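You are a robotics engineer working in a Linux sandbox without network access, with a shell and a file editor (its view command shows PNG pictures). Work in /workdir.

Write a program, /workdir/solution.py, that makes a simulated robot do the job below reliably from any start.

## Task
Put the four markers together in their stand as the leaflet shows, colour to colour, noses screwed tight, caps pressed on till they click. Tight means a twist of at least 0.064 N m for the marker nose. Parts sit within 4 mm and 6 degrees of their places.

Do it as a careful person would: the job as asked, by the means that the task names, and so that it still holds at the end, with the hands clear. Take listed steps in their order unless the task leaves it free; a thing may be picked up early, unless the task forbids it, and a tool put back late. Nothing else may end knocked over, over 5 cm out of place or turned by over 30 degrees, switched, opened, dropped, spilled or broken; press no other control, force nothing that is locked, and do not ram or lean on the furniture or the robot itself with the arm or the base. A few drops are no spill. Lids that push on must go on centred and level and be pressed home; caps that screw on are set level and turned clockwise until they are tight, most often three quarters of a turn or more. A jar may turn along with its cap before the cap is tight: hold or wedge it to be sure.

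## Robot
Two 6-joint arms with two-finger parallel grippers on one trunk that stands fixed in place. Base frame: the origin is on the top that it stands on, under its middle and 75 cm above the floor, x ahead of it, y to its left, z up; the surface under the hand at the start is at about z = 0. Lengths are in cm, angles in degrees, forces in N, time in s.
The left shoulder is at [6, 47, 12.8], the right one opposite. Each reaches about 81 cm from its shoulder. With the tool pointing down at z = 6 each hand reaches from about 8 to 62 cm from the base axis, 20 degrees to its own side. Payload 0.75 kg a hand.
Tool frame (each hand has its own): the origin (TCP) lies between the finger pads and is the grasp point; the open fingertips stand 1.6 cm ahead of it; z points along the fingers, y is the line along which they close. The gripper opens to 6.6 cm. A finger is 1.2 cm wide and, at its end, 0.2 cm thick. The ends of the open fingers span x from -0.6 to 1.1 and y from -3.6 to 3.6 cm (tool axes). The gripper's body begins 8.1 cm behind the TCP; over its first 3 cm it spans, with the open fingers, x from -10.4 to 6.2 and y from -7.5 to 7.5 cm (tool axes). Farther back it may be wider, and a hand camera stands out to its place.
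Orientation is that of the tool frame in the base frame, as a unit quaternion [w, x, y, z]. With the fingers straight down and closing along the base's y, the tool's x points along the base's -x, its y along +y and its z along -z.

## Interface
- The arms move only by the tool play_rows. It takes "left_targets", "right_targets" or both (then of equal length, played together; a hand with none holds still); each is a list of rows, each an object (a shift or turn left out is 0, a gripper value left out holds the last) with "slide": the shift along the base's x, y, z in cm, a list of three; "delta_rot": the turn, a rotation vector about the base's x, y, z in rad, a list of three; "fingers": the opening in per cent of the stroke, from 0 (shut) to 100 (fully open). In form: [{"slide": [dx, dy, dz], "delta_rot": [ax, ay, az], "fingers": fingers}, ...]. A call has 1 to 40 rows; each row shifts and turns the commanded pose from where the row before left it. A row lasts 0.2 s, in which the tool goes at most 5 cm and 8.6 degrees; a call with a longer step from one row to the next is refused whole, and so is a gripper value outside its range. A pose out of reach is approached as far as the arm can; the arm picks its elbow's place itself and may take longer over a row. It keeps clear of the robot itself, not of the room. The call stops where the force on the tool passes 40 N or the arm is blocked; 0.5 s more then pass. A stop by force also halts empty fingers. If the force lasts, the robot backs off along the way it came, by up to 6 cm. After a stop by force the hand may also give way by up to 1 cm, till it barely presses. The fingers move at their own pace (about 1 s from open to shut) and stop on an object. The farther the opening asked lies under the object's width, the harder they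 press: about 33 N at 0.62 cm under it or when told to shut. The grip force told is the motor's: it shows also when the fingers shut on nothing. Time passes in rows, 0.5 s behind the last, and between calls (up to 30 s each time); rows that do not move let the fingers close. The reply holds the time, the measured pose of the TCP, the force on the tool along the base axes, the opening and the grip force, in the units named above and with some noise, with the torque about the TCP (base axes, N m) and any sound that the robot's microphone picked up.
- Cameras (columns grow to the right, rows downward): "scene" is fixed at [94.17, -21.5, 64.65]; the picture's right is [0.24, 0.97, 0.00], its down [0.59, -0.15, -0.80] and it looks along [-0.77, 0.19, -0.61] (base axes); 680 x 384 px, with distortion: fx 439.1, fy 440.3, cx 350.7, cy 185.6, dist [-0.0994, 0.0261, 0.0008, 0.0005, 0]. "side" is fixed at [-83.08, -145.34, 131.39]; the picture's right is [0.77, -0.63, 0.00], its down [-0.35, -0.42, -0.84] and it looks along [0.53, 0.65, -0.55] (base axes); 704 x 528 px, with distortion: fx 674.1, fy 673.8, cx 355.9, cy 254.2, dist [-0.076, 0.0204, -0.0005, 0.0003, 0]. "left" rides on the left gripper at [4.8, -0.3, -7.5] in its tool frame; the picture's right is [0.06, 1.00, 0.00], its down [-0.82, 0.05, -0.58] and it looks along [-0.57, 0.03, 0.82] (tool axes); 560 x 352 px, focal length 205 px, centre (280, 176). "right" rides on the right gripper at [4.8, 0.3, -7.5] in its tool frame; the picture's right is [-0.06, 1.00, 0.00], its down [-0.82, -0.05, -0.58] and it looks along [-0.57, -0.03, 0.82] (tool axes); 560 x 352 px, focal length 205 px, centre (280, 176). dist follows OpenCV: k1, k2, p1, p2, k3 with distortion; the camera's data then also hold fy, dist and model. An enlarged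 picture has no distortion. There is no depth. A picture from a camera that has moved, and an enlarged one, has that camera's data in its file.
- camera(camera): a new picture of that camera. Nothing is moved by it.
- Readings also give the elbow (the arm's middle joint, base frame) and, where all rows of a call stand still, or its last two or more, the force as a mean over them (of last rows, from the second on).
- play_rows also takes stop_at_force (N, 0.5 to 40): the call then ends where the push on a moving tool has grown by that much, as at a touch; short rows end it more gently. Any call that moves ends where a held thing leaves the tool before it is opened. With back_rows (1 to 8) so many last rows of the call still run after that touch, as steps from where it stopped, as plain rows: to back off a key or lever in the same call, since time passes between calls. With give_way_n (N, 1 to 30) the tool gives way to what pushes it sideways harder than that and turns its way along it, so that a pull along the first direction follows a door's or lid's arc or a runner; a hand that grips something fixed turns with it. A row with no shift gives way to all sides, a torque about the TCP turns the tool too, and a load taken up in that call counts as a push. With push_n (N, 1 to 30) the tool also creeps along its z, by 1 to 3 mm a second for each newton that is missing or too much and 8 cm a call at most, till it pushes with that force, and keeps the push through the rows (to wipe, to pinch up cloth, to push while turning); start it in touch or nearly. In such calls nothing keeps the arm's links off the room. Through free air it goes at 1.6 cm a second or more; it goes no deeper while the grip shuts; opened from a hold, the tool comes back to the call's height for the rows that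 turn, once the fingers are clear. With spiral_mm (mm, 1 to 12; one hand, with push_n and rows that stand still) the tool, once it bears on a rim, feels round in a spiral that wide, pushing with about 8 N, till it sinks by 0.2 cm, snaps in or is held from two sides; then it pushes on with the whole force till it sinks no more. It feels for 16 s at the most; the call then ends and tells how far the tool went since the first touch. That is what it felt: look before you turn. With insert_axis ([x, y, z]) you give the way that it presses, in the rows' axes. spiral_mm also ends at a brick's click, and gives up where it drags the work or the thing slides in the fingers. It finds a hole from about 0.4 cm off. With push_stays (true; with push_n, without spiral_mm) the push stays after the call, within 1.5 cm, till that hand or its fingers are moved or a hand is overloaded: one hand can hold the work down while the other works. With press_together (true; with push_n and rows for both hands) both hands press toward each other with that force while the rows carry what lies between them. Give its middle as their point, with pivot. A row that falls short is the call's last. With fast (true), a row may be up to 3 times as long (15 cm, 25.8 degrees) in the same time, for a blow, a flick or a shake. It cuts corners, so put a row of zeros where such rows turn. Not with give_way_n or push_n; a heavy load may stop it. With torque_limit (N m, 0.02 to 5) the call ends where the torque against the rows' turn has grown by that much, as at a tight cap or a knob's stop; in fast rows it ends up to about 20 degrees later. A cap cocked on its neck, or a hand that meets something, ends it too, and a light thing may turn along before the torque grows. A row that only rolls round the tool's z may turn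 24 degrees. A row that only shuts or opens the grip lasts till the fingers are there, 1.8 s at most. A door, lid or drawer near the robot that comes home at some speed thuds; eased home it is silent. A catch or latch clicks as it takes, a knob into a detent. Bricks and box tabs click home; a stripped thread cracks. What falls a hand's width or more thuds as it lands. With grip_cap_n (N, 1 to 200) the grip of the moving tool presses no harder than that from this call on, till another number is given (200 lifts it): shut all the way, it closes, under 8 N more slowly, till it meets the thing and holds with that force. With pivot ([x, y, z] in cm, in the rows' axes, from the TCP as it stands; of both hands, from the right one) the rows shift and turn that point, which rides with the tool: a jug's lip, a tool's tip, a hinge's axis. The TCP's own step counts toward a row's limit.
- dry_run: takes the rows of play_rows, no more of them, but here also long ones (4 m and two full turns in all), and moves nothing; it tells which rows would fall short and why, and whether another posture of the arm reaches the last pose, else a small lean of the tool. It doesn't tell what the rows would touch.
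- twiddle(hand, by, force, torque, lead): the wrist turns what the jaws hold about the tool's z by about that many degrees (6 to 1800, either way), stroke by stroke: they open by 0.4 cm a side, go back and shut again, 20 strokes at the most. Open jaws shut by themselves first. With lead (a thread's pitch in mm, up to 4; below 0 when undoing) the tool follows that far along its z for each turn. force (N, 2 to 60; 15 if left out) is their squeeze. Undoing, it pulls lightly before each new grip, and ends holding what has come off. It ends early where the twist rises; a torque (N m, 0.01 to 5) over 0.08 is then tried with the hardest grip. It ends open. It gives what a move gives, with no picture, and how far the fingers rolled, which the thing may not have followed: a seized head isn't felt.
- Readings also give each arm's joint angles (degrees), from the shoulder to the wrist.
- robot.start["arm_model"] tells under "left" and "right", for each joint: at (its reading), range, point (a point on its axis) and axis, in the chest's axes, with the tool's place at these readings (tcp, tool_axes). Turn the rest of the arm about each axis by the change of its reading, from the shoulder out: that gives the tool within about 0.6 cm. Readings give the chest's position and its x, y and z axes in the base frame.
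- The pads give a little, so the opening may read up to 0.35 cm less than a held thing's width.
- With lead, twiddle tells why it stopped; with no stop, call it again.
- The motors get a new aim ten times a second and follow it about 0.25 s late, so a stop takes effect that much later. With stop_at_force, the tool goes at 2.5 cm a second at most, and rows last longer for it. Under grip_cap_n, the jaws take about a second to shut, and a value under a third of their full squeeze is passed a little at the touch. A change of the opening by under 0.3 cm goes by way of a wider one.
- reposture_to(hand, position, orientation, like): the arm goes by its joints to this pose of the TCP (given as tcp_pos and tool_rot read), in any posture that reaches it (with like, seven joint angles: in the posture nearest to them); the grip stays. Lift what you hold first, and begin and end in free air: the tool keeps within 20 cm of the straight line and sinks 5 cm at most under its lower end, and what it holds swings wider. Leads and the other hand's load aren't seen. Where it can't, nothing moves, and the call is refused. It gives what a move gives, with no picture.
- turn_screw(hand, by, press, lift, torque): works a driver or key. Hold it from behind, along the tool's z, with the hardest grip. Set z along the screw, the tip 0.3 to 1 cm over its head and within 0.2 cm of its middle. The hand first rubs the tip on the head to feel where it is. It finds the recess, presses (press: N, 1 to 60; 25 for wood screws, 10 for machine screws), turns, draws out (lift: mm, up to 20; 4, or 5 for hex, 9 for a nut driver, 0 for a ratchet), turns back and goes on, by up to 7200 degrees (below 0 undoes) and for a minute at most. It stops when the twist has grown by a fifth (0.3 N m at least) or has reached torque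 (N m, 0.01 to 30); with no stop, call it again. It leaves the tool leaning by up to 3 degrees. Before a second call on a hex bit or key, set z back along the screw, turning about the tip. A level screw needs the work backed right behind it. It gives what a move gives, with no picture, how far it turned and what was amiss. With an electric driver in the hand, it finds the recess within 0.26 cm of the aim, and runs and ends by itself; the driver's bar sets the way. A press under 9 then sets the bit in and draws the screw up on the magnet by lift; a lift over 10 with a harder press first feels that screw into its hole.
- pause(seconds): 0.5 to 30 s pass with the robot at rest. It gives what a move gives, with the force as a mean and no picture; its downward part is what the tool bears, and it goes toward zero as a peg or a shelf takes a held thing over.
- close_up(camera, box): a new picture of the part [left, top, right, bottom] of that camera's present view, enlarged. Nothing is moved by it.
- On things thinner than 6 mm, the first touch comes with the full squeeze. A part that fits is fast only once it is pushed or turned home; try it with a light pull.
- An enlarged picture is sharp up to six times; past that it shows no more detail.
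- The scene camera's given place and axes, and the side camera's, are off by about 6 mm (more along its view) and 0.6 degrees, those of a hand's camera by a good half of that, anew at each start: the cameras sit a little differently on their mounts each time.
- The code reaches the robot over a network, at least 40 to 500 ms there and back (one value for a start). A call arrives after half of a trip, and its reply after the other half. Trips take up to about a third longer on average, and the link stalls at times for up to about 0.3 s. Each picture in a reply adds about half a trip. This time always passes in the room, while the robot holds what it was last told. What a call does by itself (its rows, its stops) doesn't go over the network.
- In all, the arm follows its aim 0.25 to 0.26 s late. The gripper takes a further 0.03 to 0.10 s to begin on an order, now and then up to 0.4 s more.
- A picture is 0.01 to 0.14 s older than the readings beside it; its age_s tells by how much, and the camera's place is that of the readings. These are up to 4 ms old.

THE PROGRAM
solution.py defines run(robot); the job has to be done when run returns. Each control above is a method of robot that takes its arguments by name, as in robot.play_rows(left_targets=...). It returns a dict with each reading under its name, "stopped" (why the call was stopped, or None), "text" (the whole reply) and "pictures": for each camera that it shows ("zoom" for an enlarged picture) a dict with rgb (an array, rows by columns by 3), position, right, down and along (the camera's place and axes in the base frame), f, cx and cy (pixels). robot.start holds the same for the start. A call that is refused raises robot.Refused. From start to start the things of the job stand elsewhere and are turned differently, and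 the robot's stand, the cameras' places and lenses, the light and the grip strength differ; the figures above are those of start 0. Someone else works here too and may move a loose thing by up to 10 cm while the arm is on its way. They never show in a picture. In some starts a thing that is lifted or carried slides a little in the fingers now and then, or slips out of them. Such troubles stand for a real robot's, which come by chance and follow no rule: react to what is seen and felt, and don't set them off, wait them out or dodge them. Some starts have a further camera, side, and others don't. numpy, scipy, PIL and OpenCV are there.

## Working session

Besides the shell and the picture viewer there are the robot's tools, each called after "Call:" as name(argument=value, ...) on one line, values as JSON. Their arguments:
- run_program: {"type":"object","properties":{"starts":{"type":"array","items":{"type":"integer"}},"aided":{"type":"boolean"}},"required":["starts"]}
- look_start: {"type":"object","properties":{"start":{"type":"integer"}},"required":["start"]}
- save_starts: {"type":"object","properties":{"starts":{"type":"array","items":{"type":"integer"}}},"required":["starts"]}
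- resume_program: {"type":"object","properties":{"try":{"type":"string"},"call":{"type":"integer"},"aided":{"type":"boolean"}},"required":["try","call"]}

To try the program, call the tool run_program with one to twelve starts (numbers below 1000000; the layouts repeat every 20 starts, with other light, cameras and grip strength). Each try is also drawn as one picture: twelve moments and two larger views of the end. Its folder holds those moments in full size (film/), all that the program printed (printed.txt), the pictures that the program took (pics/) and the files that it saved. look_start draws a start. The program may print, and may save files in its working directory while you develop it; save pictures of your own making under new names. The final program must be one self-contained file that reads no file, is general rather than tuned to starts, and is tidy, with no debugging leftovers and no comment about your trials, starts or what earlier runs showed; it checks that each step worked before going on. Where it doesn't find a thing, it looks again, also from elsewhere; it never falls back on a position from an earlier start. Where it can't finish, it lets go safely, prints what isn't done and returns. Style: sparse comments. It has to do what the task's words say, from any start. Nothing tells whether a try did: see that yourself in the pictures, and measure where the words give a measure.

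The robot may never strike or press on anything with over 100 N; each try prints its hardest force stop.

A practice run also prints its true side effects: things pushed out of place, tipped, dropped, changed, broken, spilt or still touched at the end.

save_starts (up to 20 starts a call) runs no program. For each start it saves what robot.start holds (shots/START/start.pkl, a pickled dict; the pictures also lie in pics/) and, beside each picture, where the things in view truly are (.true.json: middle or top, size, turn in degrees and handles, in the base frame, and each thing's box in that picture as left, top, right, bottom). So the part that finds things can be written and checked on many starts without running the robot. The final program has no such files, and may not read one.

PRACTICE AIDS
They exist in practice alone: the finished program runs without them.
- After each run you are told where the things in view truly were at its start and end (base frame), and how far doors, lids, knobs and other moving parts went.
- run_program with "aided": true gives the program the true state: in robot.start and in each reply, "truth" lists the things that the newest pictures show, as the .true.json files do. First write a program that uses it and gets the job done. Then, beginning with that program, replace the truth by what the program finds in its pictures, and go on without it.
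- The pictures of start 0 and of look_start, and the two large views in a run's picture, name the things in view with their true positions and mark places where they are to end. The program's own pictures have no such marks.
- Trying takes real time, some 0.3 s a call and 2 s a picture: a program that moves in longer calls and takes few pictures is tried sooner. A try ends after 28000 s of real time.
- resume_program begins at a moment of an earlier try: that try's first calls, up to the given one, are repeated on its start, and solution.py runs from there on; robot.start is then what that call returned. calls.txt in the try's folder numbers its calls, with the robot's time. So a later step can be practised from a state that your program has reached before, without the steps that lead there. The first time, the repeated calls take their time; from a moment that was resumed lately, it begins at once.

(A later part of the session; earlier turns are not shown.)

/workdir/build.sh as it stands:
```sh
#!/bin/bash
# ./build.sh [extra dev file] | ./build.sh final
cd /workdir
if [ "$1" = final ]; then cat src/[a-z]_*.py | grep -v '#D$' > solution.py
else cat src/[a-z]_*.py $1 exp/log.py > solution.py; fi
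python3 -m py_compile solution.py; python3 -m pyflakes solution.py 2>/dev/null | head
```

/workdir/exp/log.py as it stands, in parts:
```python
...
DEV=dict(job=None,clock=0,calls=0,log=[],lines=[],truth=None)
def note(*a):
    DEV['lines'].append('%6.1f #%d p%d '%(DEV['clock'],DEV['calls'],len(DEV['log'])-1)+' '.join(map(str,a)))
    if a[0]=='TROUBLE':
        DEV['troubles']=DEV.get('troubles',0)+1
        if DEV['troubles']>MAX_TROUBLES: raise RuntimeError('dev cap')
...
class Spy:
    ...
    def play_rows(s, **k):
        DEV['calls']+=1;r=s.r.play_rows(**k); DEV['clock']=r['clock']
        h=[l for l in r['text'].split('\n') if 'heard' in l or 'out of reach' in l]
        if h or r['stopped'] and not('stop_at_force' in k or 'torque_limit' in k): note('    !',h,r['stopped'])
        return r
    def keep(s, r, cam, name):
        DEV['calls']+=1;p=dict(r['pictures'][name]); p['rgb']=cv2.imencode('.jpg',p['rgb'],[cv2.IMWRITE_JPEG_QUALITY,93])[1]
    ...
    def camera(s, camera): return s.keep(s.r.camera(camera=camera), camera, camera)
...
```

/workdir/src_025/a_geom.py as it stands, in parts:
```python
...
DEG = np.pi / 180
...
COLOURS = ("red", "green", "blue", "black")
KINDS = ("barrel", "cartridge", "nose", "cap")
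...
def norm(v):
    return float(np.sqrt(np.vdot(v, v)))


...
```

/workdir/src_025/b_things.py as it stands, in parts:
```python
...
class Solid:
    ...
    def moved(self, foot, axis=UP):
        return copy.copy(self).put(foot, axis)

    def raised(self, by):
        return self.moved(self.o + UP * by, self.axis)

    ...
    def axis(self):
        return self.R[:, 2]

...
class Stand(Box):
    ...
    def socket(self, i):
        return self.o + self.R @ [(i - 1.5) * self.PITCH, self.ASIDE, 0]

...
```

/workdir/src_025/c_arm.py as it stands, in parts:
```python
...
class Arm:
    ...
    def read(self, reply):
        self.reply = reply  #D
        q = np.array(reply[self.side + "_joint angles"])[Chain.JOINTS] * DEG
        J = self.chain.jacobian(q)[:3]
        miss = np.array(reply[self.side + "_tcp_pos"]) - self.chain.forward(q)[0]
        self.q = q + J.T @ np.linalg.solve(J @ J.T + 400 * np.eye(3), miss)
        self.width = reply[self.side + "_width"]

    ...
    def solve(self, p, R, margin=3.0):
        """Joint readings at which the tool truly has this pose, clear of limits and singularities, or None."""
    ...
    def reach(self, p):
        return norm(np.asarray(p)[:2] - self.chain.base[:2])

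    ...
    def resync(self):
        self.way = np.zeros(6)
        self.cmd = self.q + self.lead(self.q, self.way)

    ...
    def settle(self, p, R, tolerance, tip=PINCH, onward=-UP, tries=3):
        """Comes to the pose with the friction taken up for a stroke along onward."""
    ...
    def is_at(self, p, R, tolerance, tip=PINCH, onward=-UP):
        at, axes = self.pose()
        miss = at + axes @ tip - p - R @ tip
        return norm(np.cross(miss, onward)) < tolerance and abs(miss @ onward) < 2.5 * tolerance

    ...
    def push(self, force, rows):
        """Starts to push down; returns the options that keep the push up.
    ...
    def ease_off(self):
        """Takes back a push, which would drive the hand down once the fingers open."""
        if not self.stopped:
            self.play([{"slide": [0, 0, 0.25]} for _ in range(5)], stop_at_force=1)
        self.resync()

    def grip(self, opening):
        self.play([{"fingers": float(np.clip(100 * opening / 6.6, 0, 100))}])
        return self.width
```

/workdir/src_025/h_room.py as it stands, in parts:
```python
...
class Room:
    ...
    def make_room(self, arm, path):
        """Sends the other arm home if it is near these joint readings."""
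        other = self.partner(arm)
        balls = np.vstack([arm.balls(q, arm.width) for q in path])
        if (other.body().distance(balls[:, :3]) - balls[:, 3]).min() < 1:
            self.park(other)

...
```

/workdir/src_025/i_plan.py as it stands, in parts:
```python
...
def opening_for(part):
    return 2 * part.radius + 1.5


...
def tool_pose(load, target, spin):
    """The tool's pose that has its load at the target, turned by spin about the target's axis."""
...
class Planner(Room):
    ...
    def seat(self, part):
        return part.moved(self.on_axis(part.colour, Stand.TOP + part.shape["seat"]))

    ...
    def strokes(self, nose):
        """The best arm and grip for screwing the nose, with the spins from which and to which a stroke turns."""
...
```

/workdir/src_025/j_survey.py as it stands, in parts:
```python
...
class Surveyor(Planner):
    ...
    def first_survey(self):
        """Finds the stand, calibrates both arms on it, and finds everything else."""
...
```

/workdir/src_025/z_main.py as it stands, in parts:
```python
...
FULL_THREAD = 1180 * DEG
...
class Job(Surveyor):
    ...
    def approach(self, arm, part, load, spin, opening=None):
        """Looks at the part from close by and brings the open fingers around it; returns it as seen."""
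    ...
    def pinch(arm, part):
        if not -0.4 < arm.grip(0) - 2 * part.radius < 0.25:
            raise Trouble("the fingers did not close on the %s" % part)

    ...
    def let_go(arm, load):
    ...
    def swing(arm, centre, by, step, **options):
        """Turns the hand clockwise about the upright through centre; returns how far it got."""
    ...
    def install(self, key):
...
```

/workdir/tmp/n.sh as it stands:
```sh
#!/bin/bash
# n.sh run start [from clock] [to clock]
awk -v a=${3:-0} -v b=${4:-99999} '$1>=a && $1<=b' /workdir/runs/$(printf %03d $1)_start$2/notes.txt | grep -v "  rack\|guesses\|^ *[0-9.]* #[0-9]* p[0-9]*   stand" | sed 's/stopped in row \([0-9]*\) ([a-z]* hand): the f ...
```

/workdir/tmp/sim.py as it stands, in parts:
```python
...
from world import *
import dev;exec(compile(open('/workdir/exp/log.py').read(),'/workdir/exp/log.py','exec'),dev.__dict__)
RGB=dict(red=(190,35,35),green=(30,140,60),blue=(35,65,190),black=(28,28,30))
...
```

```bash
cd /workdir; tmp/n.sh 25 413 1590 1740 | cut -c1-200; cat src/b_things.py | sed -n '1,259p'
```

```text
1590.2 #741 p124 ! ['heard: snap'] STOP20
1590.2 #741 p124 sink short 0.24 STOP20 True [-0.1, -2.3, 0.2]
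1592.8 #742 p124 press 9 True
1595.6 #744 p124 let go [-0.03 -0.08 -0.05]
1597.1 #746 p125 inspect black cap [0.01 0.03 0.05] [-0.04 -0.07] merit 0.89 agree 0.99
1597.1 #746 p125 pick red cap [35.47 -4.38 2. ] left lean 15 spin 300
1609.9 #749 p126 sight red cap [0.23 0.08 0.02] [ 0.01 -0.02 1. ] share 0.67 agree 1.00 [0.66 0.66 0.66 0.65 0.65 0.67 0.65 0.67 0.16 0.48]
1617.0 #752 p126 at grip [ 0.02 -0.05 -0.28]
1620.1 #754 p126 insert red cap [12.78 12.35 15.42] spin 285
1634.4 #757 p126 ! ["right hand out of reach, approached as far as the arm can: row 21 (row 21: the arm would meet the robot's body; short by 1.6 cm and 2.0 degrees)"] None
1635.6 #758 p126 ! ["right hand out of reach, approached as far as the arm can: row 1 (row 1: the arm would meet the robot's body; short by 2.2 cm and 3.0 degrees)"] None
1635.6 #758 p126 TROUBLE the right arm was stopped: out of reach
1673.8 #778 p133 stand [15.98 12.49 3.7 ] 10.29365255513036 0.7931034482758621
1673.8 #778 p133 stock [47.46 9.98 0.7 ] [array([29.2, 30. , 0. ]), array([ 29.2, -16.8, 0. ])] [] []
1673.8 #778 p133 insert red cap [12.63 12.49 15.42] spin 150
1691.0 #783 p135 align [0.91 1. 0.72 0. 0.81] agree 1.00 slid [ 0.05 -0.03 -0.29] tilt [ 1.77 -2.2 ] miss [-0.07 -0.1 3.01] tool [-0.22 -0.11 -0.12]
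1695.8 #786 p137 align [0.92 1. 0.79 0. 0.81] agree 1.00 slid [ 0.02 -0. -0.02] tilt [-0.32 0.01] miss [0.09 0.07 1.55] tool [-0.21 -0.14 -0.1 ]
1701.9 #789 p137 over [ 0.1 0.81 -4.1 ]
1704.5 #790 p137 enter [-0.27 1.22 6.45] None [0.0, -0.6, 1.2]
1709.2 #791 p137 ! ['heard: snap'] STOP19
1709.2 #791 p137 sink short 0.18 STOP19 True [-0.5, -0.9, 3.2]
1711.8 #792 p137 press 9 True
1714.9 #794 p137 let go [-0.01 0.14 0.02]
1716.7 #796 p138 inspect red cap [-0.01 -0. 0.01] [-0.09 0.17] merit 0.90 agree 0.99


# ---------------------------------------------------------------- things

class Box:
    def __init__(self, middle, R, half):
        self.middle, self.R, self.half = np.array(middle, float), R, np.array(half, float)

    def distance(self, P):
        d = np.abs((P - self.middle) @ self.R) - self.half
        return np.linalg.norm(np.maximum(d, 0), axis=-1) + np.minimum(d.max(-1), 0)

    def blocks(self, eye, P, grow=-0.05):
        """Whether the thing, grown by grow, lies between the eye and each point."""
        a, d = (P - self.middle) @ self.R, (eye - P) @ self.R + 1e-9
        t0, t1 = (-self.half - grow - a) / d, (self.half + grow - a) / d
        return np.maximum(np.minimum(t0, t1).max(1), 0) < np.minimum(np.maximum(t0, t1).min(1), 1)


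class Balls:
    def __init__(self, balls):
        self.at, self.r = balls[:, :3], balls[:, 3]

    def distance(self, P):
        square = (P * P).sum(-1)[..., None] - 2 * P @ self.at.T + (self.at ** 2).sum(1)
        return (np.sqrt(np.maximum(square, 0)) - self.r).min(-1)

    def blocks(self, eye, P, grow=0.15):
        to = self.at - eye
        along = unit(P - eye) @ to.T
        near = (to * to).sum(1) - along ** 2 < (self.r + grow) ** 2
        return (near & (along > 0) & (along < np.linalg.norm(P - eye, axis=1)[:, None] + 0.5 * self.r)).any(1)


class Solid:
    """A solid of revolution with its foot at o and its axis along the third column of R."""

    def __init__(self, profile, foot, axis=UP):
        self.h, self.r = np.array(profile, float).T
        self.length, self.radius = self.h[-1], self.r.max()
        self.put(foot, axis)

    def put(self, foot, axis=UP):
        self.o, self.R = np.array(foot, float), frame_along(axis)
        return self

    def moved(self, foot, axis=UP):
        return copy.copy(self).put(foot, axis)

    def raised(self, by):
        return self.moved(self.o + UP * by, self.axis)

    def out_of(self, p, R):
        """The solid in base axes, if it is given in the frame at p with axes R."""
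        return self.moved(p + R @ self.o, R @ self.axis)

    def into(self, p, R):
        return self.moved((self.o - p) @ R, self.axis @ R)

    @property
    def axis(self):
        return self.R[:, 2]

    @property
    def middle(self):
        return self.at(self.length / 2)

    def at(self, h):
        return self.o + np.multiply.outer(h, self.axis)

    def distance(self, P):
        a = (P - self.o) @ self.R
        out = np.hypot(a[..., 0], a[..., 1]) - np.interp(a[..., 2], self.h, self.r)
        past = np.abs(a[..., 2] - self.length / 2) - self.length / 2
        return np.hypot(np.maximum(out, 0), np.maximum(past, 0)) + np.minimum(np.maximum(out, past), 0)

    def blocks(self, eye, P, grow=0.06):
        a, d = (P - self.o) @ self.R, unit(eye - P) @ self.R
        flat = np.maximum((d[:, :2] ** 2).sum(1), 1e-6)
        nearest = -(a[:, :2] * d[:, :2]).sum(1) / flat
        half = np.sqrt(np.maximum((self.radius + grow) ** 2 - ((a[:, :2] + nearest[:, None] * d[:, :2]) ** 2).sum(1), 0) / flat)
        rate = np.where(np.abs(d[:, 2]) < 1e-4, 1e-4, d[:, 2])
        ends = np.sort([(-grow - a[:, 2]) / rate, (self.length + grow - a[:, 2]) / rate], 0)
        t0 = np.maximum(np.maximum(nearest - half, ends[0]), 0)
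        t1 = np.minimum(np.minimum(nearest + half, ends[1]), np.linalg.norm(eye - P, axis=1))
        hit = t1 > t0
        t = t0[hit, None] + (t1 - t0)[hit, None] * np.linspace(0.03, 0.97, 9)
        X = a[hit, None] + t[..., None] * d[hit, None]
        hit[hit] = (np.hypot(X[..., 0], X[..., 1]) < np.interp(X[..., 2], self.h, self.r) + grow).any(1)
        return hit


# For each kind: the profile as (height, radius) from the foot up, the circles that show as edges, the white stretches,
# how plain its colour is, the height of its foot over the stand's top when fitted, the heights to grip it at, and its tilt and
# the height of its foot's middle when it lies.
SHAPES = {
    "barrel": dict(profile=[(0, 1.05), (0.08, 1.12), (7.9, 1.12), (7.92, 1.15), (8.6, 1.15), (8.62, 0.98), (9.5, 0.98)],
                   circles=[(0.02, 1.1), (1.11, 1.12), (3.94, 1.12), (7.92, 1.15), (9.5, 0.98), (9.5, 0.79)],
                   white=[(1.11, 3.94), (7.92, 9.5)], plain=0.25, seat=-2.95, grips=(6.6, 7.6), lying=(90, 1.135)),
    "cartridge": dict(profile=[(0, 0.61), (0.04, 0.65), (10.3, 0.65), (10.6, 0.42)],
                      circles=[(0.02, 0.64), (9.38, 0.65), (10.6, 0.42)],
                      white=[(9.38, 10.6)], plain=0.5, seat=-2.6, grips=(8.9, 8.0), lying=(90, 0.65)),
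    "nose": dict(profile=[(0, 1.28), (2.45, 1.28), (2.65, 1.1), (2.66, 0.85), (3.7, 0.85), (5.1, 0.45), (5.12, 0.3),
                          (5.5, 0.28), (6.0, 0.12)],
                 circles=[(0, 1.28), (2.5, 1.25)], white=[], plain=0.8, seat=5.72, grips=(1.7,), lying=(108, 2.0)),
    "cap": dict(profile=[(0, 1.18), (3.85, 1.18), (4.0, 1.03)],
                circles=[(0, 1.18), (3.92, 1.12)], white=[], plain=0.8, seat=8.45, grips=(2.4,), lying=(90, 1.18)),
}


class Part(Solid):
    def __init__(self, kind, colour, foot=(0, 0, 0), axis=UP):
        self.kind, self.colour, self.shape = kind, colour, SHAPES[kind]
        super().__init__(self.shape["profile"], foot, axis)

    def __str__(self):
        return "%s %s" % (self.colour, self.kind)

    @property
    def key(self):
        return self.kind, self.colour

    @property
    def tall(self):
        return self.kind in KINDS[:2]

    @property
    def upright(self):
        return self.axis[2] > 0.9

    @property
    def askew(self):
        return self.axis[2] < np.cos(4 * DEG)

    def reversed(self):
        return self.moved(self.at(self.length), -self.axis)

    def standing(self, xy, floor=0.0):
        return self.moved([xy[0], xy[1], floor])

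    def lying(self, xy, yaw, floor=0.0):
        """The part on its side, with its middle over xy and its top toward yaw."""
        tilt, height = self.shape["lying"]
        axis = level(yaw) * np.sin(tilt * DEG) + UP * np.cos(tilt * DEG)
        return self.moved([*(xy[:2] - axis[:2] * self.length / 2), floor + height], axis)

    def outline(self, eye, gap=0.16):
        """Edge points seen from the eye, their tangents, outward directions and the expected step in brightness outward."""
        seen = (eye - self.o) @ self.R
        far, toward = norm(seen[:2]), heading(seen)
        P, T, N = [], [], []
        for h0, r0, h1, r1 in zip(self.h, self.r, self.h[1:], self.r[1:]):
            slope = (r1 - r0) / (h1 - h0)
            c = (r0 + slope * (seen[2] - h0)) / max(far, 1e-6)
            if h1 - h0 < 0.25 or abs(c) >= 0.98:
                continue
            t = np.linspace(0, 1, int((h1 - h0) / gap) + 3)[1:-1, None]
            for a in toward + np.arccos(c) * np.array([-1, 1]):
                P.append((r0 + t * (r1 - r0)) * level(a) + (h0 + t * (h1 - h0)) * UP)
                T.append(np.tile(unit(slope * level(a) + UP), (len(t), 1)))
                N.append(np.tile(level(a), (len(t), 1)))
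        for h, r in self.shape["circles"]:
            out = circle(int(2 * np.pi * r / gap))
            P.append(r * out + h * UP)
            T.append(np.cross(UP, out))
            N.append(out)
        P, T, N = self.o + np.vstack(P) @ self.R.T, np.vstack(T) @ self.R.T, np.vstack(N) @ self.R.T
        keep = ~self.blocks(eye, P, -0.03)
        return P[keep], T[keep], N[keep], np.zeros(keep.sum())

    def skin(self, gap):
        """Patches of the coloured surface in the part's own axes: their middles, and their normals times their areas."""
        if gap in self.shape:
            return self.shape[gap]
        h, r = np.r_[0, self.h, self.length], np.r_[0, self.r, 0]
        P, A = [], []
        for h0, r0, h1, r1 in zip(h, r, h[1:], r[1:]):
            n = int(np.hypot(h1 - h0, r1 - r0) / gap + 0.7)
            for t in (np.arange(n) + 0.5) / max(n, 1):
                height, radius = h0 + t * (h1 - h0), r0 + t * (r1 - r0)
                if not any(low < height <= high for low, high in self.shape["white"]):
                    out = circle(int(2 * np.pi * radius / gap) + 3) @ rot_z(2.4 * len(P))
                    P.append(radius * out + height * UP)
                    A.append(((h1 - h0) * out - (r1 - r0) * UP) * 2 * np.pi * radius / (n * len(out)))
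        return self.shape.setdefault(gap, (np.vstack(P), np.vstack(A)))

    def hull(self, grow=0.0):
        return self.o + np.vstack([(r + grow) * circle(12) + (h + grow * np.sign(h - 1)) * UP
                                   for h, r in zip(self.h, self.r)]) @ self.R.T


def rectangle(middle, R, half, gap=0.5):
    """Points on the rim of a rectangle in the xy plane of R, and the outward directions there."""
    P, N = [], []
    for k, s in itertools.product((0, 1), (-1, 1)):
        along = np.linspace(-0.95, 0.95, int(2 * half[1 - k] / gap))[:, None] * half[1 - k] * R[:, 1 - k]
        P.append(middle + s * half[k] * R[:, k] + along)
        N.append(np.tile(s * R[:, k], (len(along), 1)))
    return np.vstack(P), np.vstack(N)


class Easel(Box):
    """The leaflet, an A3 sheet that leans back; o is the middle of its lower edge."""

    def __init__(self, xy, yaw, width=42.0):
        self.o, self.R = np.array([xy[0], xy[1], 0.7]), rot_z(yaw) @ rot_y(-62 * DEG)
        self.half = np.array([15.3, width / 2, 1.0])

    @property
    def middle(self):
        return self.o + self.R @ [14.4, 0, -1]

    def outline(self, eye):
        P, N = rectangle(self.o + 14.85 * self.R[:, 0], self.R, (14.85, 21))
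        return P, np.cross(self.R[:, 2], N), N, -np.ones(len(P))


class Board(Box):
    """A wooden plate with two rails on it (the rack) or eight pegs."""
    TOP, SIZE = 0.8, (24.0, 14.0)

    def __init__(self, xy, yaw, rails):
        super().__init__([xy[0], xy[1], 0], rot_z(yaw), [self.SIZE[0] / 2, self.SIZE[1] / 2, self.TOP])
        self.rails = rails
        self.slots = self.middle + np.array([[(x, y, self.TOP) for x in (-8.7, -2.9, 2.9, 8.7)] for y in (-3.5, 3.5)]) @ self.R.T
        if rails:
            self.fittings = [Box(row.mean(0), self.R, [11, 2, 2]) for row in self.slots]
        else:
            self.fittings = [Balls(np.c_[self.slots.reshape(-1, 3) + 0.2 * UP, np.full(8, 0.75)])]


class Stand(Box):
    TOP, PITCH, ASIDE, RING = 3.7, 6.6, 0.6, 2.17

    def __init__(self, xy, yaw):
        self.o, self.R = np.array([xy[0], xy[1], self.TOP]), rot_z(yaw)
        self.half = np.array([13.5, 4.0, self.TOP / 2])
        self.colours = []

    @property
    def middle(self):
        return self.o - UP * self.TOP / 2

    def socket(self, i):
        return self.o + self.R @ [(i - 1.5) * self.PITCH, self.ASIDE, 0]

    def rings(self, r, n):
        return np.array([self.socket(i) + r * circle(n) for i in range(4)])

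    def outline(self, eye):
        rim, out = rectangle(self.o, self.R, self.half)
        P, N = np.vstack([*self.rings(self.RING, 40), rim]), np.vstack([circle(40)] * 4 + [out])
        return P, np.cross(UP, N), N, np.r_[np.ones(160), np.zeros(len(rim))]


# The lamp post and the arms' feet; and the end of the table beyond the work area, which is left alone.
FIXTURES = [Solid([(0, 6), (5, 6), (11, 4)], (0, 0, 0)), Solid([(0, 2.6), (80, 2.6)], (0, 0, 7), (-0.45, 0, 1))]
FIXTURES += [Solid([(0, 12.5), (6, 12.5), (10, 9), (16, 9)], (6, y, 0)) for y in (-47, 47)]
TABLE_END = Box([45, 71, 0], np.eye(3), [28, 27, 13])
```

```bash
cd /workdir; grep -h "align" runs/025_*/notes.txt | python3 -c "
import sys,re
import numpy as np
v=[np.array(re.search(r'slid \[(.*?)\]',l)[1].split(),float) for l in sys.stdin]
v=np.array(v);n=np.linalg.norm(v,axis=1);print(len(v),np.percentile(n,[50,90,99,100]));print(v[n>0.55].round(2))"
cat > exp/t23.py <<'E'


def _rel(self, nose):
    T=self.robot.camera(camera="scene").get('truth') or []
    return _rel_of(T, nose.o)
def _rel_of(T, o):
    n=[t for t in T if t['name']=='marker nose' and norm(np.subtract(t['centre'],o)[:2])<2.5 and t['centre'][2]>11]
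    b=[t for t in T if t['name']=='marker barrel' and norm(np.subtract(t['centre'],o)[:2])<2.5]
    return (round((b[0]['yaw']-n[0]['yaw'])%360,1), b[0]['yaw'], n[0]['centre'][2]) if n and b else None

def _screw(self, nose, push):
    high = nose.o[2] - self.seat(nose).o[2]
    note("REL first", _rel(self, nose))
    arm, load, first, last = self.strokes(nose.moved(nose.o))
    spin, turned, stops = (first + last) / 2, 0.0, 0
    note("screw", nose, arm.side, "lean %.0f" % (np.arctan2(-load.axis[0], -load.axis[2]) / DEG), first / DEG, last / DEG)  #D
    sweep = [arm.solve(*tool_pose(load, nose.moved(nose.o), a), margin=1.0) for a in np.linspace(first, last, 9)]
    self.make_room(arm, [q for q in sweep if q is not None])
    seen = self.approach(arm, nose, load, spin, 5.6 if nose.askew else None)
    def stroke(span, step, push, limit):
        nonlocal spin, turned
        span = min(first - last, span)
        start, at = (first + last + span) / 2, seen.raised(-high * min(turned / FULL_THREAD, 1))
        self.swing(arm, at.o, spin - start, 23)
        if not arm.is_at(*tool_pose(load, at, start), 0.12):
            arm.settle(*tool_pose(load, at, start), 0.1, tries=2)
        self.pinch(arm, nose)
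        pushing = arm.push(push, 3)
        t0 = arm.reply[arm.side + "_ft_torque"][2]
        gone = self.swing(arm, at.o, span, step, torque_limit=limit, **pushing)
        st = (arm.stopped or "")[:17]; t1 = arm.reply[arm.side + "_ft_torque"][2]
        arm.ease_off()
        arm.grip(opening_for(nose))
        arm.resync()
        spin, turned = start - gone, turned + gone
        r = _rel(self, nose)
        note("  REL", push, limit, "%.0f of %.0f" % (gone / DEG, span / DEG), "turned %.0f" % (turned / DEG), st, t0, t1, r)
        return r
    lean = load.axis[2] > -0.99
    r0 = r = _rel(self, nose); total = 0
    for k in range(14):
        if total > 1010: break
        n = stroke(min(1030 - total, 300) * DEG, 15 if not lean or k % 2 else 6, 8 if k % 2 or not lean else 16, 0.1 if not lean or k%2 else (0.02, 0.03, 0.04)[k // 2 % 3])
        total += (n[0] - r[0] + 20) % 360 - 20; r = n
        note("  total", total)
    for limit in (0.02, 0.02, 0.02, 0.03, 0.04, 0.05, 0.064, 0.08, 0.09, 0.12, 0.2, 0.2):
        stroke((60 if lean else 38) * DEG, 3 if lean else 1, 16, limit)
    for limit in (0.03, 0.04, 0.05) if lean else ():
        stroke(80 * DEG, 6, 16, limit)
    stroke(70 * DEG, 3, 19, 0.3)
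    self.let_go(arm, load)
    return True
Job.screw = _screw

def _one_test(self):
    self.first_survey()
    far = lambda c: min(a.reach(self.socket(c)) for a in self.arms.values())
    order = sorted(COLOURS, key=far)
    colour = order[-1] if max(map(far, COLOURS)) > 58 else order[0]
    for kind in KINDS[:3]:
        DEV['watch'] = self.socket(colour) if kind == 'nose' else None
        self.install((kind, colour))
Job.work = _one_test
E
python3 - <<'E'
p='/workdir/exp/log.py';s=open(p).read()
if 'watch\')' not in s:
    s=s.replace("        return r\n    def keep","        if DEV.get('watch') is not None and r.get('truth'):\n            x=_rel_of(r['truth'],DEV['watch'])\n            if x and x!=DEV.get('last'): DEV['last']=x;note('      rel',x)\n        return r\n    def keep",1)
open(p,'w').write(s)
E
./build.sh exp/t23.py
```

```text
447 [0.05385165 0.188874   0.49127945 1.17464888]
[[ 0.1  -0.03  1.17]
 [ 0.2  -0.06 -0.77]]
```

Call:
run_program(starts=[412,416,419,404,418], aided=true)

```text
start 412: the program ran to its end; ended at 501 s after 276 calls; force stops 0; side effects: none; picture: runs/026_start412/film.png
truly, at the start (base frame, cm): marker stand middle [32.7, 7.6, 1.9], turned 101.0 degrees; marker barrel middle [41.3, 34.1, 5.6], turned -90.0 degrees; ink cartridge middle [35.5, 27.0, 6.1], turned -90.0 degrees; marker barrel middle [29.7, 34.0, 5.6], turned -90.0 degrees; ink cartridge middle [47.1, 27.1, 6.1], turned -90.0 degrees; marker barrel middle [47.1, 34.1, 5.6], turned -90.0 degrees; ink cartridge middle [29.7, 27.0, 6.1], turned -90.0 degrees; marker barrel middle [35.5, 34.0, 5.6], turned -90.0 degrees; ink cartridge middle [41.3, 27.1, 6.1], turned -90.0 degrees; marker nose middle [49.4, 0.7, 3.0], turned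 114.0 degrees; nib cap middle [52.2, -30.4, 2.0], turned -172.0 degrees; marker nose middle [18.5, 1.0, 3.0], turned 77.0 degrees; nib cap middle [48.9, -25.6, 2.0], turned 98.0 degrees; marker nose middle [43.0, -0.4, 3.0], turned 114.0 degrees; nib cap middle [22.9, -20.9, 2.0], turned -81.0 degrees; marker nose middle [34.1, -33.5, 3.0], turned -78.0 degrees
truly, at the end (base frame, cm): marker stand middle [32.7, 7.6, 1.9], turned 101.0 degrees; marker barrel middle [41.3, 34.1, 5.6], turned -90.0 degrees; ink cartridge middle [35.5, 27.0, 6.1], turned -90.0 degrees; marker barrel middle [29.7, 34.0, 5.6], turned -90.0 degrees; ink cartridge middle [47.1, 27.1, 6.1], turned -90.0 degrees; marker barrel middle [47.1, 34.1, 5.6], turned -90.0 degrees; ink cartridge middle [29.7, 27.0, 6.1], turned -90.0 degrees; marker barrel middle [30.2, 17.2, 5.5], turned 174.0 degrees; ink cartridge middle [30.3, 17.2, 6.4], turned -102.0 degrees; marker nose middle [49.4, 0.7, 3.0], turned 114.0 degrees; nib cap middle [52.2, -30.4, 2.0], turned -172.0 degrees; marker nose middle [18.5, 1.0, 3.0], turned 77.0 degrees; nib cap middle [48.9, -25.6, 2.0], turned 98.0 degrees; marker nose middle [43.0, -0.4, 3.0], turned 114.0 degrees; nib cap middle [22.9, -20.9, 2.0], turned -81.0 degrees; marker nose middle [30.2, 17.2, 12.4], turned -159.0 degrees
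not done: red barrel, blue barrel, black barrel, red cartridge, blue cartridge, black cartridge, red nose, blue nose, black nose, red cap, green cap, blue cap, black cap
clock 501 cpu 43 real 630 pics 61

start 416: the program ran to its end; ended at 715 s after 369 calls; force stops 0; side effects: none; picture: runs/026_start416/film.png
truly, at the start (base frame, cm): marker stand middle [23.2, 6.7, 1.9], turned 16.0 degrees; marker barrel middle [31.9, 29.0, 5.6], turned -90.0 degrees; ink cartridge middle [26.1, 22.0, 6.1], turned -90.0 degrees; marker barrel middle [20.3, 29.0, 5.6], turned -90.0 degrees; ink cartridge middle [37.7, 22.0, 6.1], turned -90.0 degrees; marker barrel middle [37.7, 29.0, 5.6], turned -90.0 degrees; ink cartridge middle [20.3, 22.0, 6.1], turned -90.0 degrees; marker barrel middle [26.1, 29.0, 5.6], turned -90.0 degrees; ink cartridge middle [31.9, 22.0, 6.1], turned -90.0 degrees; marker nose middle [23.6, -25.6, 3.8], turned -62.0 degrees; nib cap middle [32.6, -7.3, 2.0], turned -14.0 degrees; marker nose middle [19.5, -10.5, 3.0], turned -46.0 degrees; nib cap middle [34.0, -24.8, 2.8], turned 46.0 degrees; marker nose middle [35.9, -32.4, 3.0], turned -120.0 degrees; nib cap middle [28.9, -16.1, 2.8], turned -159.0 degrees; marker nose middle [46.7, -25.4, 3.0], turned 132.0 degrees
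truly, at the end (base frame, cm): marker stand middle [23.2, 6.6, 1.9], turned 16.0 degrees; marker barrel middle [31.9, 29.0, 5.6], turned -90.0 degrees; ink cartridge middle [26.1, 22.0, 6.1], turned -90.0 degrees; marker barrel middle [19.9, 6.3, 5.5], turned 61.0 degrees; ink cartridge middle [19.9, 6.3, 6.4], turned -131.0 degrees; marker barrel middle [37.7, 29.0, 5.6], turned -90.0 degrees; ink cartridge middle [20.3, 22.0, 6.1], turned -90.0 degrees; marker barrel middle [26.1, 29.0, 5.6], turned -90.0 degrees; ink cartridge middle [31.9, 22.0, 6.1], turned -90.0 degrees; marker nose middle [23.6, -25.6, 3.8], turned -62.0 degrees; nib cap middle [32.6, -7.3, 2.0], turned -14.0 degrees; marker nose middle [19.9, 6.3, 12.4], turned 76.0 degrees; nib cap middle [34.0, -24.8, 2.8], turned 46.0 degrees; marker nose middle [35.9, -32.4, 3.0], turned -120.0 degrees; nib cap middle [28.9, -16.1, 2.8], turned -159.0 degrees; marker nose middle [46.7, -25.4, 3.0], turned 132.0 degrees
not done: green barrel, blue barrel, black barrel, green cartridge, blue cartridge, black cartridge, green nose, blue nose, black nose, red cap, green cap, blue cap, black cap
clock 715 cpu 53 real 846 pics 99

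start 419: the program ran to its end; ended at 559 s after 283 calls; force stops 0; side effects: none; picture: runs/026_start419/film.png
truly, at the start (base frame, cm): marker stand middle [24.5, 1.4, 1.9], turned -95.0 degrees; marker barrel middle [32.4, 28.8, 5.6], turned -91.0 degrees; ink cartridge middle [26.4, 22.0, 6.1], turned -91.0 degrees; marker barrel middle [20.8, 29.1, 5.6], turned -91.0 degrees; ink cartridge middle [38.0, 21.7, 6.1], turned -91.0 degrees; marker barrel middle [38.2, 28.7, 5.6], turned -91.0 degrees; ink cartridge middle [20.6, 22.1, 6.1], turned -91.0 degrees; marker barrel middle [26.6, 29.0, 5.6], turned -91.0 degrees; ink cartridge middle [32.2, 21.8, 6.1], turned -91.0 degrees; marker nose middle [29.5, -40.6, 3.0], turned -80.0 degrees; nib cap middle [15.8, -9.9, 2.0], turned 93.0 degrees; marker nose middle [33.5, -32.9, 3.0], turned 166.0 degrees; nib cap middle [39.9, 9.7, 2.0], turned -175.0 degrees; marker nose middle [33.5, -1.5, 3.0], turned 71.0 degrees; nib cap middle [36.5, 14.6, 2.0], turned 164.0 degrees; marker nose middle [14.7, 7.9, 3.0], turned 3.0 degrees
truly, at the end (base frame, cm): marker stand middle [24.5, 1.4, 1.9], turned -95.0 degrees; marker barrel middle [26.1, 11.2, 5.5], turned 131.0 degrees; ink cartridge middle [26.0, 11.2, 6.4], turned -6.0 degrees; marker barrel middle [20.8, 29.1, 5.6], turned -91.0 degrees; ink cartridge middle [38.0, 21.7, 6.1], turned -91.0 degrees; marker barrel middle [38.2, 28.7, 5.6], turned -91.0 degrees; ink cartridge middle [20.6, 22.1, 6.1], turned -91.0 degrees; marker barrel middle [26.6, 29.0, 5.6], turned -91.0 degrees; ink cartridge middle [32.2, 21.8, 6.1], turned -91.0 degrees; marker nose middle [26.1, 11.2, 12.4], turned 157.0 degrees; nib cap middle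 [15.8, -9.9, 2.0], turned 93.0 degrees; marker nose middle [33.5, -32.9, 3.0], turned 166.0 degrees; nib cap middle [39.9, 9.7, 2.0], turned -175.0 degrees; marker nose middle [33.5, -1.5, 3.0], turned 71.0 degrees; nib cap middle [36.5, 14.6, 2.0], turned 164.0 degrees; marker nose middle [14.7, 7.9, 3.0], turned 3.0 degrees
not done: red barrel, green barrel, blue barrel, red cartridge, green cartridge, blue cartridge, red nose, green nose, blue nose, red cap, green cap, blue cap, black cap
clock 559 cpu 41 real 673 pics 61

start 404: the program ran to its end; ended at 762 s after 353 calls; force stops 0; side effects: none; picture: runs/026_start404/film.png
truly, at the start (base frame, cm): marker stand middle [35.4, 0.3, 1.9], turned 0.0 degrees; marker barrel middle [41.0, 34.1, 5.6], turned -89.0 degrees; ink cartridge middle [35.3, 27.0, 6.1], turned -89.0 degrees; marker barrel middle [29.4, 34.0, 5.6], turned -89.0 degrees; ink cartridge middle [46.9, 27.1, 6.1], turned -89.0 degrees; marker barrel middle [46.8, 34.1, 5.6], turned -89.0 degrees; ink cartridge middle [29.5, 27.0, 6.1], turned -89.0 degrees; marker barrel middle [35.2, 34.0, 5.6], turned -89.0 degrees; ink cartridge middle [41.1, 27.1, 6.1], turned -89.0 degrees; marker nose middle [38.5, -33.7, 3.0], turned 175.0 degrees; nib cap middle [38.7, -8.2, 2.0], turned -170.0 degrees; marker nose middle [46.1, 13.2, 3.0], turned 52.0 degrees; nib cap middle [31.8, -21.8, 2.8], turned -104.0 degrees; marker nose middle [18.0, -19.0, 1.1], turned 46.0 degrees; nib cap middle [46.5, -32.7, 2.0], turned -171.0 degrees; marker nose middle [29.5, -8.2, 3.0], turned 165.0 degrees
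truly, at the end (base frame, cm): marker stand middle [35.4, 0.2, 1.9], turned 0.0 degrees; marker barrel middle [41.0, 34.1, 5.6], turned -89.0 degrees; ink cartridge middle [35.3, 27.0, 6.1], turned -89.0 degrees; marker barrel middle [29.4, 34.0, 5.6], turned -89.0 degrees; ink cartridge middle [46.9, 27.1, 6.1], turned -89.0 degrees; marker barrel middle [46.8, 34.1, 5.6], turned -89.0 degrees; ink cartridge middle [29.5, 27.0, 6.1], turned -89.0 degrees; marker barrel middle [45.3, 0.8, 5.5], turned 29.0 degrees; ink cartridge middle [45.4, 0.8, 6.4], turned -68.0 degrees; marker nose middle [38.5, -33.7, 3.0], turned 175.0 degrees; nib cap middle [38.7, -8.2, 2.0], turned -170.0 degrees; marker nose middle [46.1, 13.2, 3.0], turned 52.0 degrees; nib cap middle [31.8, -21.8, 2.8], turned -104.0 degrees; marker nose middle [18.0, -19.0, 1.1], turned 46.0 degrees; nib cap middle [46.5, -32.7, 2.0], turned -171.0 degrees; marker nose middle [45.3, 0.8, 12.4], turned 25.0 degrees
not done: red barrel, blue barrel, black barrel, red cartridge, blue cartridge, black cartridge, red nose, blue nose, black nose, red cap, green cap, blue cap, black cap
clock 762 cpu 43 real 905 pics 69

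start 418: the program ran to its end; ended at 547 s after 284 calls; force stops 0; side effects: none; picture: runs/026_start418/film.png
truly, at the start (base frame, cm): marker stand middle [26.1, 1.4, 1.9], turned -174.0 degrees; marker barrel middle [31.9, 29.0, 5.6], turned -90.0 degrees; ink cartridge middle [26.1, 22.0, 6.1], turned -90.0 degrees; marker barrel middle [20.3, 29.0, 5.6], turned -90.0 degrees; ink cartridge middle [37.7, 22.0, 6.1], turned -90.0 degrees; marker barrel middle [37.7, 29.0, 5.6], turned -90.0 degrees; ink cartridge middle [20.3, 22.0, 6.1], turned -90.0 degrees; marker barrel middle [26.1, 29.0, 5.6], turned -90.0 degrees; ink cartridge middle [31.9, 22.0, 6.1], turned -90.0 degrees; marker nose middle [13.3, -20.7, 3.0], turned -175.0 degrees; nib cap middle [35.8, -23.1, 2.8], turned -19.0 degrees; marker nose middle [38.9, -16.1, 3.8], turned -112.0 degrees; nib cap middle [20.4, -15.4, 2.8], turned -25.0 degrees; marker nose middle [38.4, 12.3, 3.0], turned 14.0 degrees; nib cap middle [18.6, -31.0, 1.1], turned -178.0 degrees; marker nose middle [30.2, -10.1, 3.0], turned 56.0 degrees
truly, at the end (base frame, cm): marker stand middle [26.1, 1.4, 1.9], turned -174.0 degrees; marker barrel middle [31.9, 29.0, 5.6], turned -90.0 degrees; ink cartridge middle [26.1, 22.0, 6.1], turned -90.0 degrees; marker barrel middle [20.3, 29.0, 5.6], turned -90.0 degrees; ink cartridge middle [37.7, 22.0, 6.1], turned -90.0 degrees; marker barrel middle [37.7, 29.0, 5.6], turned -90.0 degrees; ink cartridge middle [20.3, 22.0, 6.1], turned -90.0 degrees; marker barrel middle [16.4, -0.2, 5.5], turned 60.0 degrees; ink cartridge middle [16.4, -0.3, 6.4], turned -1.0 degrees; marker nose middle [13.3, -20.7, 3.0], turned -175.0 degrees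; nib cap middle [35.8, -23.1, 2.8], turned -19.0 degrees; marker nose middle [38.9, -16.1, 3.8], turned -112.0 degrees; nib cap middle [20.4, -15.4, 2.8], turned -25.0 degrees; marker nose middle [38.4, 12.3, 3.0], turned 14.0 degrees; nib cap middle [18.6, -31.0, 1.1], turned -178.0 degrees; marker nose middle [16.4, -0.2, 12.4], turned 103.0 degrees
not done: red barrel, blue barrel, black barrel, red cartridge, blue cartridge, black cartridge, red nose, blue nose, black nose, red cap, green cap, blue cap, black cap
clock 547 cpu 41 real 640 pics 61
```

```bash
cd /workdir; for s in 412 419 418; do echo == $s; grep "REL\|  rel" runs/026_start$s/notes.txt | awk '/REL first/{f=1} !f||/REL/' | sed 's/  */ /g; s/stopped in row/STOP/' | cut -d' ' -f5- | cut -c1-110; done
```

```text
== 412
rel (333.0, 61.0, 18.2)
rel (334.0, 61.0, 18.6)
rel (334.0, 61.0, 14.6)
rel (334.0, 61.0, 14.9)
rel (333.0, 61.0, 14.4)
rel (333.0, 61.0, 14.0)
rel (333.0, 61.0, 13.8)
rel (334.0, 61.0, 13.3)
rel (334.0, 61.0, 13.1)
rel (334.0, 60.0, 13.0)
REL first (334.0, 60.0, 13.0)
REL 8 0.1 300 of 300 turned 300 -0.01 -0.01 (271.0, 58.0, 12.8)
REL 8 0.1 300 of 300 turned 600 -0.02 -0.04 (207.0, 52.0, 12.7)
REL 8 0.1 300 of 300 turned 899 -0.03 0.02 (142.0, 48.0, 12.5)
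REL 8 0.1 142 of 142 turned 1041 -0.02 0.0 (281.0, 48.0, 12.4)
REL 16 0.02 31 of 38 turned 1072 STOP 33 -0.02 -0.04 (307.0, 43.0, 12.4)
REL 16 0.02 6 of 38 turned 1078 STOP 8 0.01 0.0 (312.0, 41.0, 12.4)
REL 16 0.02 1 of 38 turned 1079 STOP 3 -0.04 -0.01 (313.0, 41.0, 12.4)
REL 16 0.03 2 of 38 turned 1081 STOP 4 -0.03 -0.02 (314.0, 40.0, 12.4)
REL 16 0.04 10 of 38 turned 1090 STOP 12 0.03 -0.04 (318.0, 32.0, 12.4)
REL 16 0.05 19 of 38 turned 1109 STOP 21 0.05 -0.02 (321.0, 17.0, 12.4)
REL 16 0.064 1 of 38 turned 1110 STOP 4 -0.01 -0.05 (322.0, 16.0, 12.4)
REL 16 0.08 28 of 38 turned 1137 STOP 30 -0.02 -0.04 (323.0, -11.0, 12.4)
REL 16 0.09 37 of 38 turned 1175 -0.02 0.08 (323.0, -44.0, 12.4)
REL 16 0.12 38 of 38 turned 1212 -0.05 0.02 (324.0, -71.0, 12.4)
REL 16 0.2 37 of 38 turned 1249 0.05 0.02 (326.0, -105.0, 12.4)
REL 16 0.2 37 of 38 turned 1286 -0.01 0.08 (326.0, -140.0, 12.4)
REL 19 0.3 69 of 70 turned 1356 0.05 0.11 (333.0, 174.0, 12.4)
== 419
rel (335.0, 44.0, 17.9)
rel (335.0, 44.0, 18.2)
rel (335.0, 44.0, 14.9)
rel (335.0, 44.0, 14.5)
rel (335.0, 44.0, 14.2)
rel (335.0, 44.0, 13.8)
rel (335.0, 44.0, 13.4)
rel (335.0, 44.0, 14.3)
rel (335.0, 44.0, 13.9)
rel (335.0, 44.0, 13.6)
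rel (335.0, 44.0, 13.3)
rel (335.0, 43.0, 13.1)
rel (335.0, 42.0, 13.0)
REL first (335.0, 42.0, 13.0)
REL 8 0.1 299 of 300 turned 299 0.05 0.0 (273.0, 39.0, 12.8)
REL 8 0.1 300 of 300 turned 599 -0.03 0.0 (209.0, 34.0, 12.7)
REL 8 0.1 300 of 300 turned 899 -0.01 0.04 (142.0, 29.0, 12.5)
REL 8 0.1 143 of 143 turned 1042 -0.05 0.01 (282.0, 27.0, 12.4)
REL 16 0.02 31 of 38 turned 1073 STOP 34 -0.01 0.0 (309.0, 21.0, 12.4)
REL 16 0.02 13 of 38 turned 1086 STOP 15 0.05 0.0 (316.0, 12.0, 12.4)
REL 16 0.02 2 of 38 turned 1088 STOP 4 0.01 -0.01 (316.0, 12.0, 12.4)
REL 16 0.03 9 of 38 turned 1097 STOP 11 -0.03 -0.01 (316.0, 10.0, 12.4)
REL 16 0.04 6 of 38 turned 1103 STOP 9 -0.01 -0.01 (318.0, 7.0, 12.4)
REL 16 0.05 14 of 38 turned 1117 STOP 17 -0.03 0.0 (320.0, -5.0, 12.4)
REL 16 0.064 24 of 38 turned 1141 STOP 27 0.03 0.0 (323.0, -28.0, 12.4)
REL 16 0.08 17 of 38 turned 1158 STOP 20 0.0 0.01 (325.0, -44.0, 12.4)
REL 16 0.09 27 of 38 turned 1185 STOP 30 0.02 -0.02 (325.0, -69.0, 12.4)
REL 16 0.12 37 of 38 turned 1223 -0.01 0.03 (325.0, -110.0, 12.4)
REL 16 0.2 38 of 38 turned 1260 -0.04 0.06 (326.0, -148.0, 12.4)
REL 16 0.2 37 of 38 turned 1297 -0.03 0.09 (328.0, 177.0, 12.4)
REL 19 0.3 69 of 70 turned 1367 -0.02 0.04 (334.0, 131.0, 12.4)
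== 418
rel (317.0, -61.0, 18.5)
rel (318.0, -61.0, 18.7)
rel (318.0, -61.0, 14.6)
rel (317.0, -61.0, 14.3)
rel (317.0, -61.0, 13.9)
rel (317.0, -61.0, 13.6)
rel (317.0, -61.0, 14.0)
rel (317.0, -61.0, 13.8)
rel (317.0, -61.0, 13.4)
rel (317.0, -61.0, 14.0)
rel (317.0, -61.0, 13.9)
rel (317.0, -61.0, 13.5)
rel (317.0, -61.0, 13.0)
rel (316.0, -62.0, 13.0)
REL first (316.0, -62.0, 13.0)
REL 8 0.1 299 of 300 turned 299 -0.04 0.01 (252.0, -66.0, 12.8)
REL 8 0.1 299 of 300 turned 599 -0.03 0.09 (190.0, -72.0, 12.7)
REL 8 0.1 300 of 300 turned 899 -0.02 0.02 (124.0, -76.0, 12.5)
REL 8 0.1 142 of 142 turned 1040 -0.02 0.0 (264.0, -77.0, 12.4)
REL 16 0.02 28 of 38 turned 1069 STOP 32 -0.01 -0.03 (292.0, -80.0, 12.4)
REL 16 0.02 1 of 38 turned 1069 STOP 3 0.03 -0.02 (293.0, -80.0, 12.4)
REL 16 0.02 1 of 38 turned 1070 STOP 3 0.04 -0.02 (293.0, -81.0, 12.4)
REL 16 0.03 2 of 38 turned 1073 STOP 4 -0.01 0.01 (295.0, -83.0, 12.4)
REL 16 0.04 2 of 38 turned 1074 STOP 3 -0.01 -0.01 (296.0, -85.0, 12.4)
REL 16 0.05 2 of 38 turned 1076 STOP 3 -0.01 0.01 (297.0, -86.0, 12.4)
REL 16 0.064 6 of 38 turned 1083 STOP 9 0.0 -0.02 (300.0, -89.0, 12.4)
REL 16 0.08 25 of 38 turned 1108 STOP 28 -0.03 -0.02 (304.0, -107.0, 12.4)
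REL 16 0.09 27 of 38 turned 1134 STOP 29 -0.01 -0.01 (307.0, -132.0, 12.4)
REL 16 0.12 37 of 38 turned 1171 -0.02 0.07 (308.0, -168.0, 12.4)
REL 16 0.2 37 of 38 turned 1209 -0.05 0.08 (308.0, 154.0, 12.4)
REL 16 0.2 37 of 38 turned 1246 0.04 0.05 (310.0, 117.0, 12.4)
REL 19 0.3 69 of 70 turned 1315 0.0 0.13 (317.0, 60.0, 12.4)
```

```bash
cd /workdir; for s in 404 416; do echo == $s; grep "REL\|  rel" runs/026_start$s/notes.txt | awk '/REL first/{f=1} !f||/REL/' | sed 's/  */ /g; s/stopped in row/STOP/' | cut -d' ' -f5- | cut -c1-110; done
```

```text
== 404
rel (4.0, -146.0, 18.6)
rel (4.0, -146.0, 18.8)
rel (4.0, -146.0, 14.5)
rel (4.0, -146.0, 14.3)
rel (4.0, -146.0, 13.8)
rel (4.0, -146.0, 13.5)
rel (4.0, -146.0, 13.7)
rel (4.0, -146.0, 13.5)
rel (4.0, -146.0, 13.8)
rel (4.0, -146.0, 13.6)
rel (4.0, -146.0, 13.0)
rel (4.0, -147.0, 13.0)
REL first (4.0, -147.0, 13.0)
REL 16 0.02 119 of 120 turned 119 0.08 0.11 (119.0, -149.0, 12.9)
REL 8 0.1 120 of 120 turned 238 0.1 0.09 (239.0, -153.0, 12.9)
REL 16 0.03 118 of 120 turned 357 0.09 0.07 (352.0, -155.0, 12.8)
REL 8 0.1 119 of 120 turned 476 0.08 0.05 (109.0, -158.0, 12.7)
REL 16 0.04 119 of 120 turned 595 0.1 0.03 (233.0, -162.0, 12.7)
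REL 8 0.1 119 of 120 turned 714 0.1 0.06 (349.0, -165.0, 12.6)
REL 16 0.02 118 of 120 turned 832 0.06 0.12 (107.0, -167.0, 12.5)
REL 8 0.1 119 of 120 turned 951 0.06 0.05 (225.0, -170.0, 12.5)
REL 16 0.03 87 of 89 turned 1039 0.1 0.1 (313.0, -173.0, 12.4)
REL 16 0.02 58 of 60 turned 1097 0.09 0.1 (359.0, 173.0, 12.4)
REL 16 0.02 58 of 60 turned 1155 0.12 0.12 (4.0, 119.0, 12.4)
REL 16 0.02 59 of 60 turned 1214 0.08 0.13 (4.0, 69.0, 12.4)
REL 16 0.03 58 of 60 turned 1272 0.06 0.06 (4.0, 10.0, 12.4)
REL 16 0.04 9 of 60 turned 1281 STOP 4 0.07 -0.06 (4.0, 2.0, 12.4)
REL 16 0.05 58 of 60 turned 1340 0.11 0.09 (4.0, -57.0, 12.4)
REL 16 0.064 58 of 60 turned 1398 0.04 0.13 (4.0, -110.0, 12.4)
REL 16 0.08 58 of 60 turned 1456 0.1 0.14 (4.0, -170.0, 12.4)
REL 16 0.09 58 of 60 turned 1515 0.04 0.13 (4.0, 141.0, 12.4)
REL 16 0.12 59 of 60 turned 1573 0.12 0.1 (4.0, 81.0, 12.4)
REL 16 0.2 58 of 60 turned 1632 0.05 0.12 (4.0, 31.0, 12.4)
REL 16 0.2 59 of 60 turned 1690 0.08 0.11 (4.0, -30.0, 12.4)
REL 16 0.03 78 of 80 turned 1768 0.09 0.1 (4.0, -110.0, 12.4)
REL 16 0.04 78 of 80 turned 1846 0.1 0.14 (4.0, 170.0, 12.4)
REL 16 0.05 78 of 80 turned 1925 0.07 0.15 (4.0, 95.0, 12.4)
REL 19 0.3 68 of 70 turned 1992 0.07 0.15 (4.0, 29.0, 12.4)
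== 416
rel (346.0, -60.0, 18.1)
rel (346.0, -60.0, 18.3)
rel (346.0, -60.0, 18.6)
rel (346.0, -60.0, 14.7)
rel (346.0, -60.0, 14.4)
rel (346.0, -60.0, 14.0)
rel (346.0, -60.0, 13.6)
rel (346.0, -60.0, 13.0)
rel (345.0, -60.0, 13.0)
rel (346.0, -59.0, 13.0)
REL first (346.0, -59.0, 13.0)
REL 8 0.1 299 of 300 turned 299 0.01 0.01 (283.0, -62.0, 12.8)
REL 8 0.1 300 of 300 turned 599 -0.01 -0.01 (222.0, -67.0, 12.7)
REL 8 0.1 300 of 300 turned 899 -0.01 -0.02 (154.0, -70.0, 12.5)
REL 8 0.1 142 of 142 turned 1040 -0.02 -0.03 (292.0, -69.0, 12.4)
REL 16 0.02 28 of 38 turned 1068 STOP 30 0.01 0.01 (324.0, -78.0, 12.4)
REL 16 0.02 1 of 38 turned 1069 STOP 3 0.01 -0.03 (325.0, -80.0, 12.4)
REL 16 0.02 1 of 38 turned 1070 STOP 3 -0.01 -0.04 (326.0, -82.0, 12.4)
REL 16 0.03 1 of 38 turned 1071 STOP 3 0.01 -0.03 (326.0, -83.0, 12.4)
REL 16 0.04 1 of 38 turned 1072 STOP 3 -0.02 -0.03 (327.0, -84.0, 12.4)
REL 16 0.05 1 of 38 turned 1073 STOP 4 -0.03 -0.06 (327.0, -85.0, 12.4)
REL 16 0.064 14 of 38 turned 1087 STOP 16 0.01 0.01 (329.0, -96.0, 12.4)
REL 16 0.08 37 of 38 turned 1124 0.0 0.05 (333.0, -117.0, 12.4)
REL 16 0.09 38 of 38 turned 1162 -0.05 0.05 (336.0, -150.0, 12.4)
REL 16 0.12 37 of 38 turned 1199 -0.02 0.02 (337.0, 176.0, 12.4)
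REL 16 0.2 37 of 38 turned 1236 -0.01 0.05 (338.0, 141.0, 12.4)
REL 16 0.2 37 of 38 turned 1273 -0.03 0.06 (338.0, 105.0, 12.4)
REL 19 0.3 69 of 70 turned 1343 0.0 0.15 (345.0, 61.0, 12.4)
```

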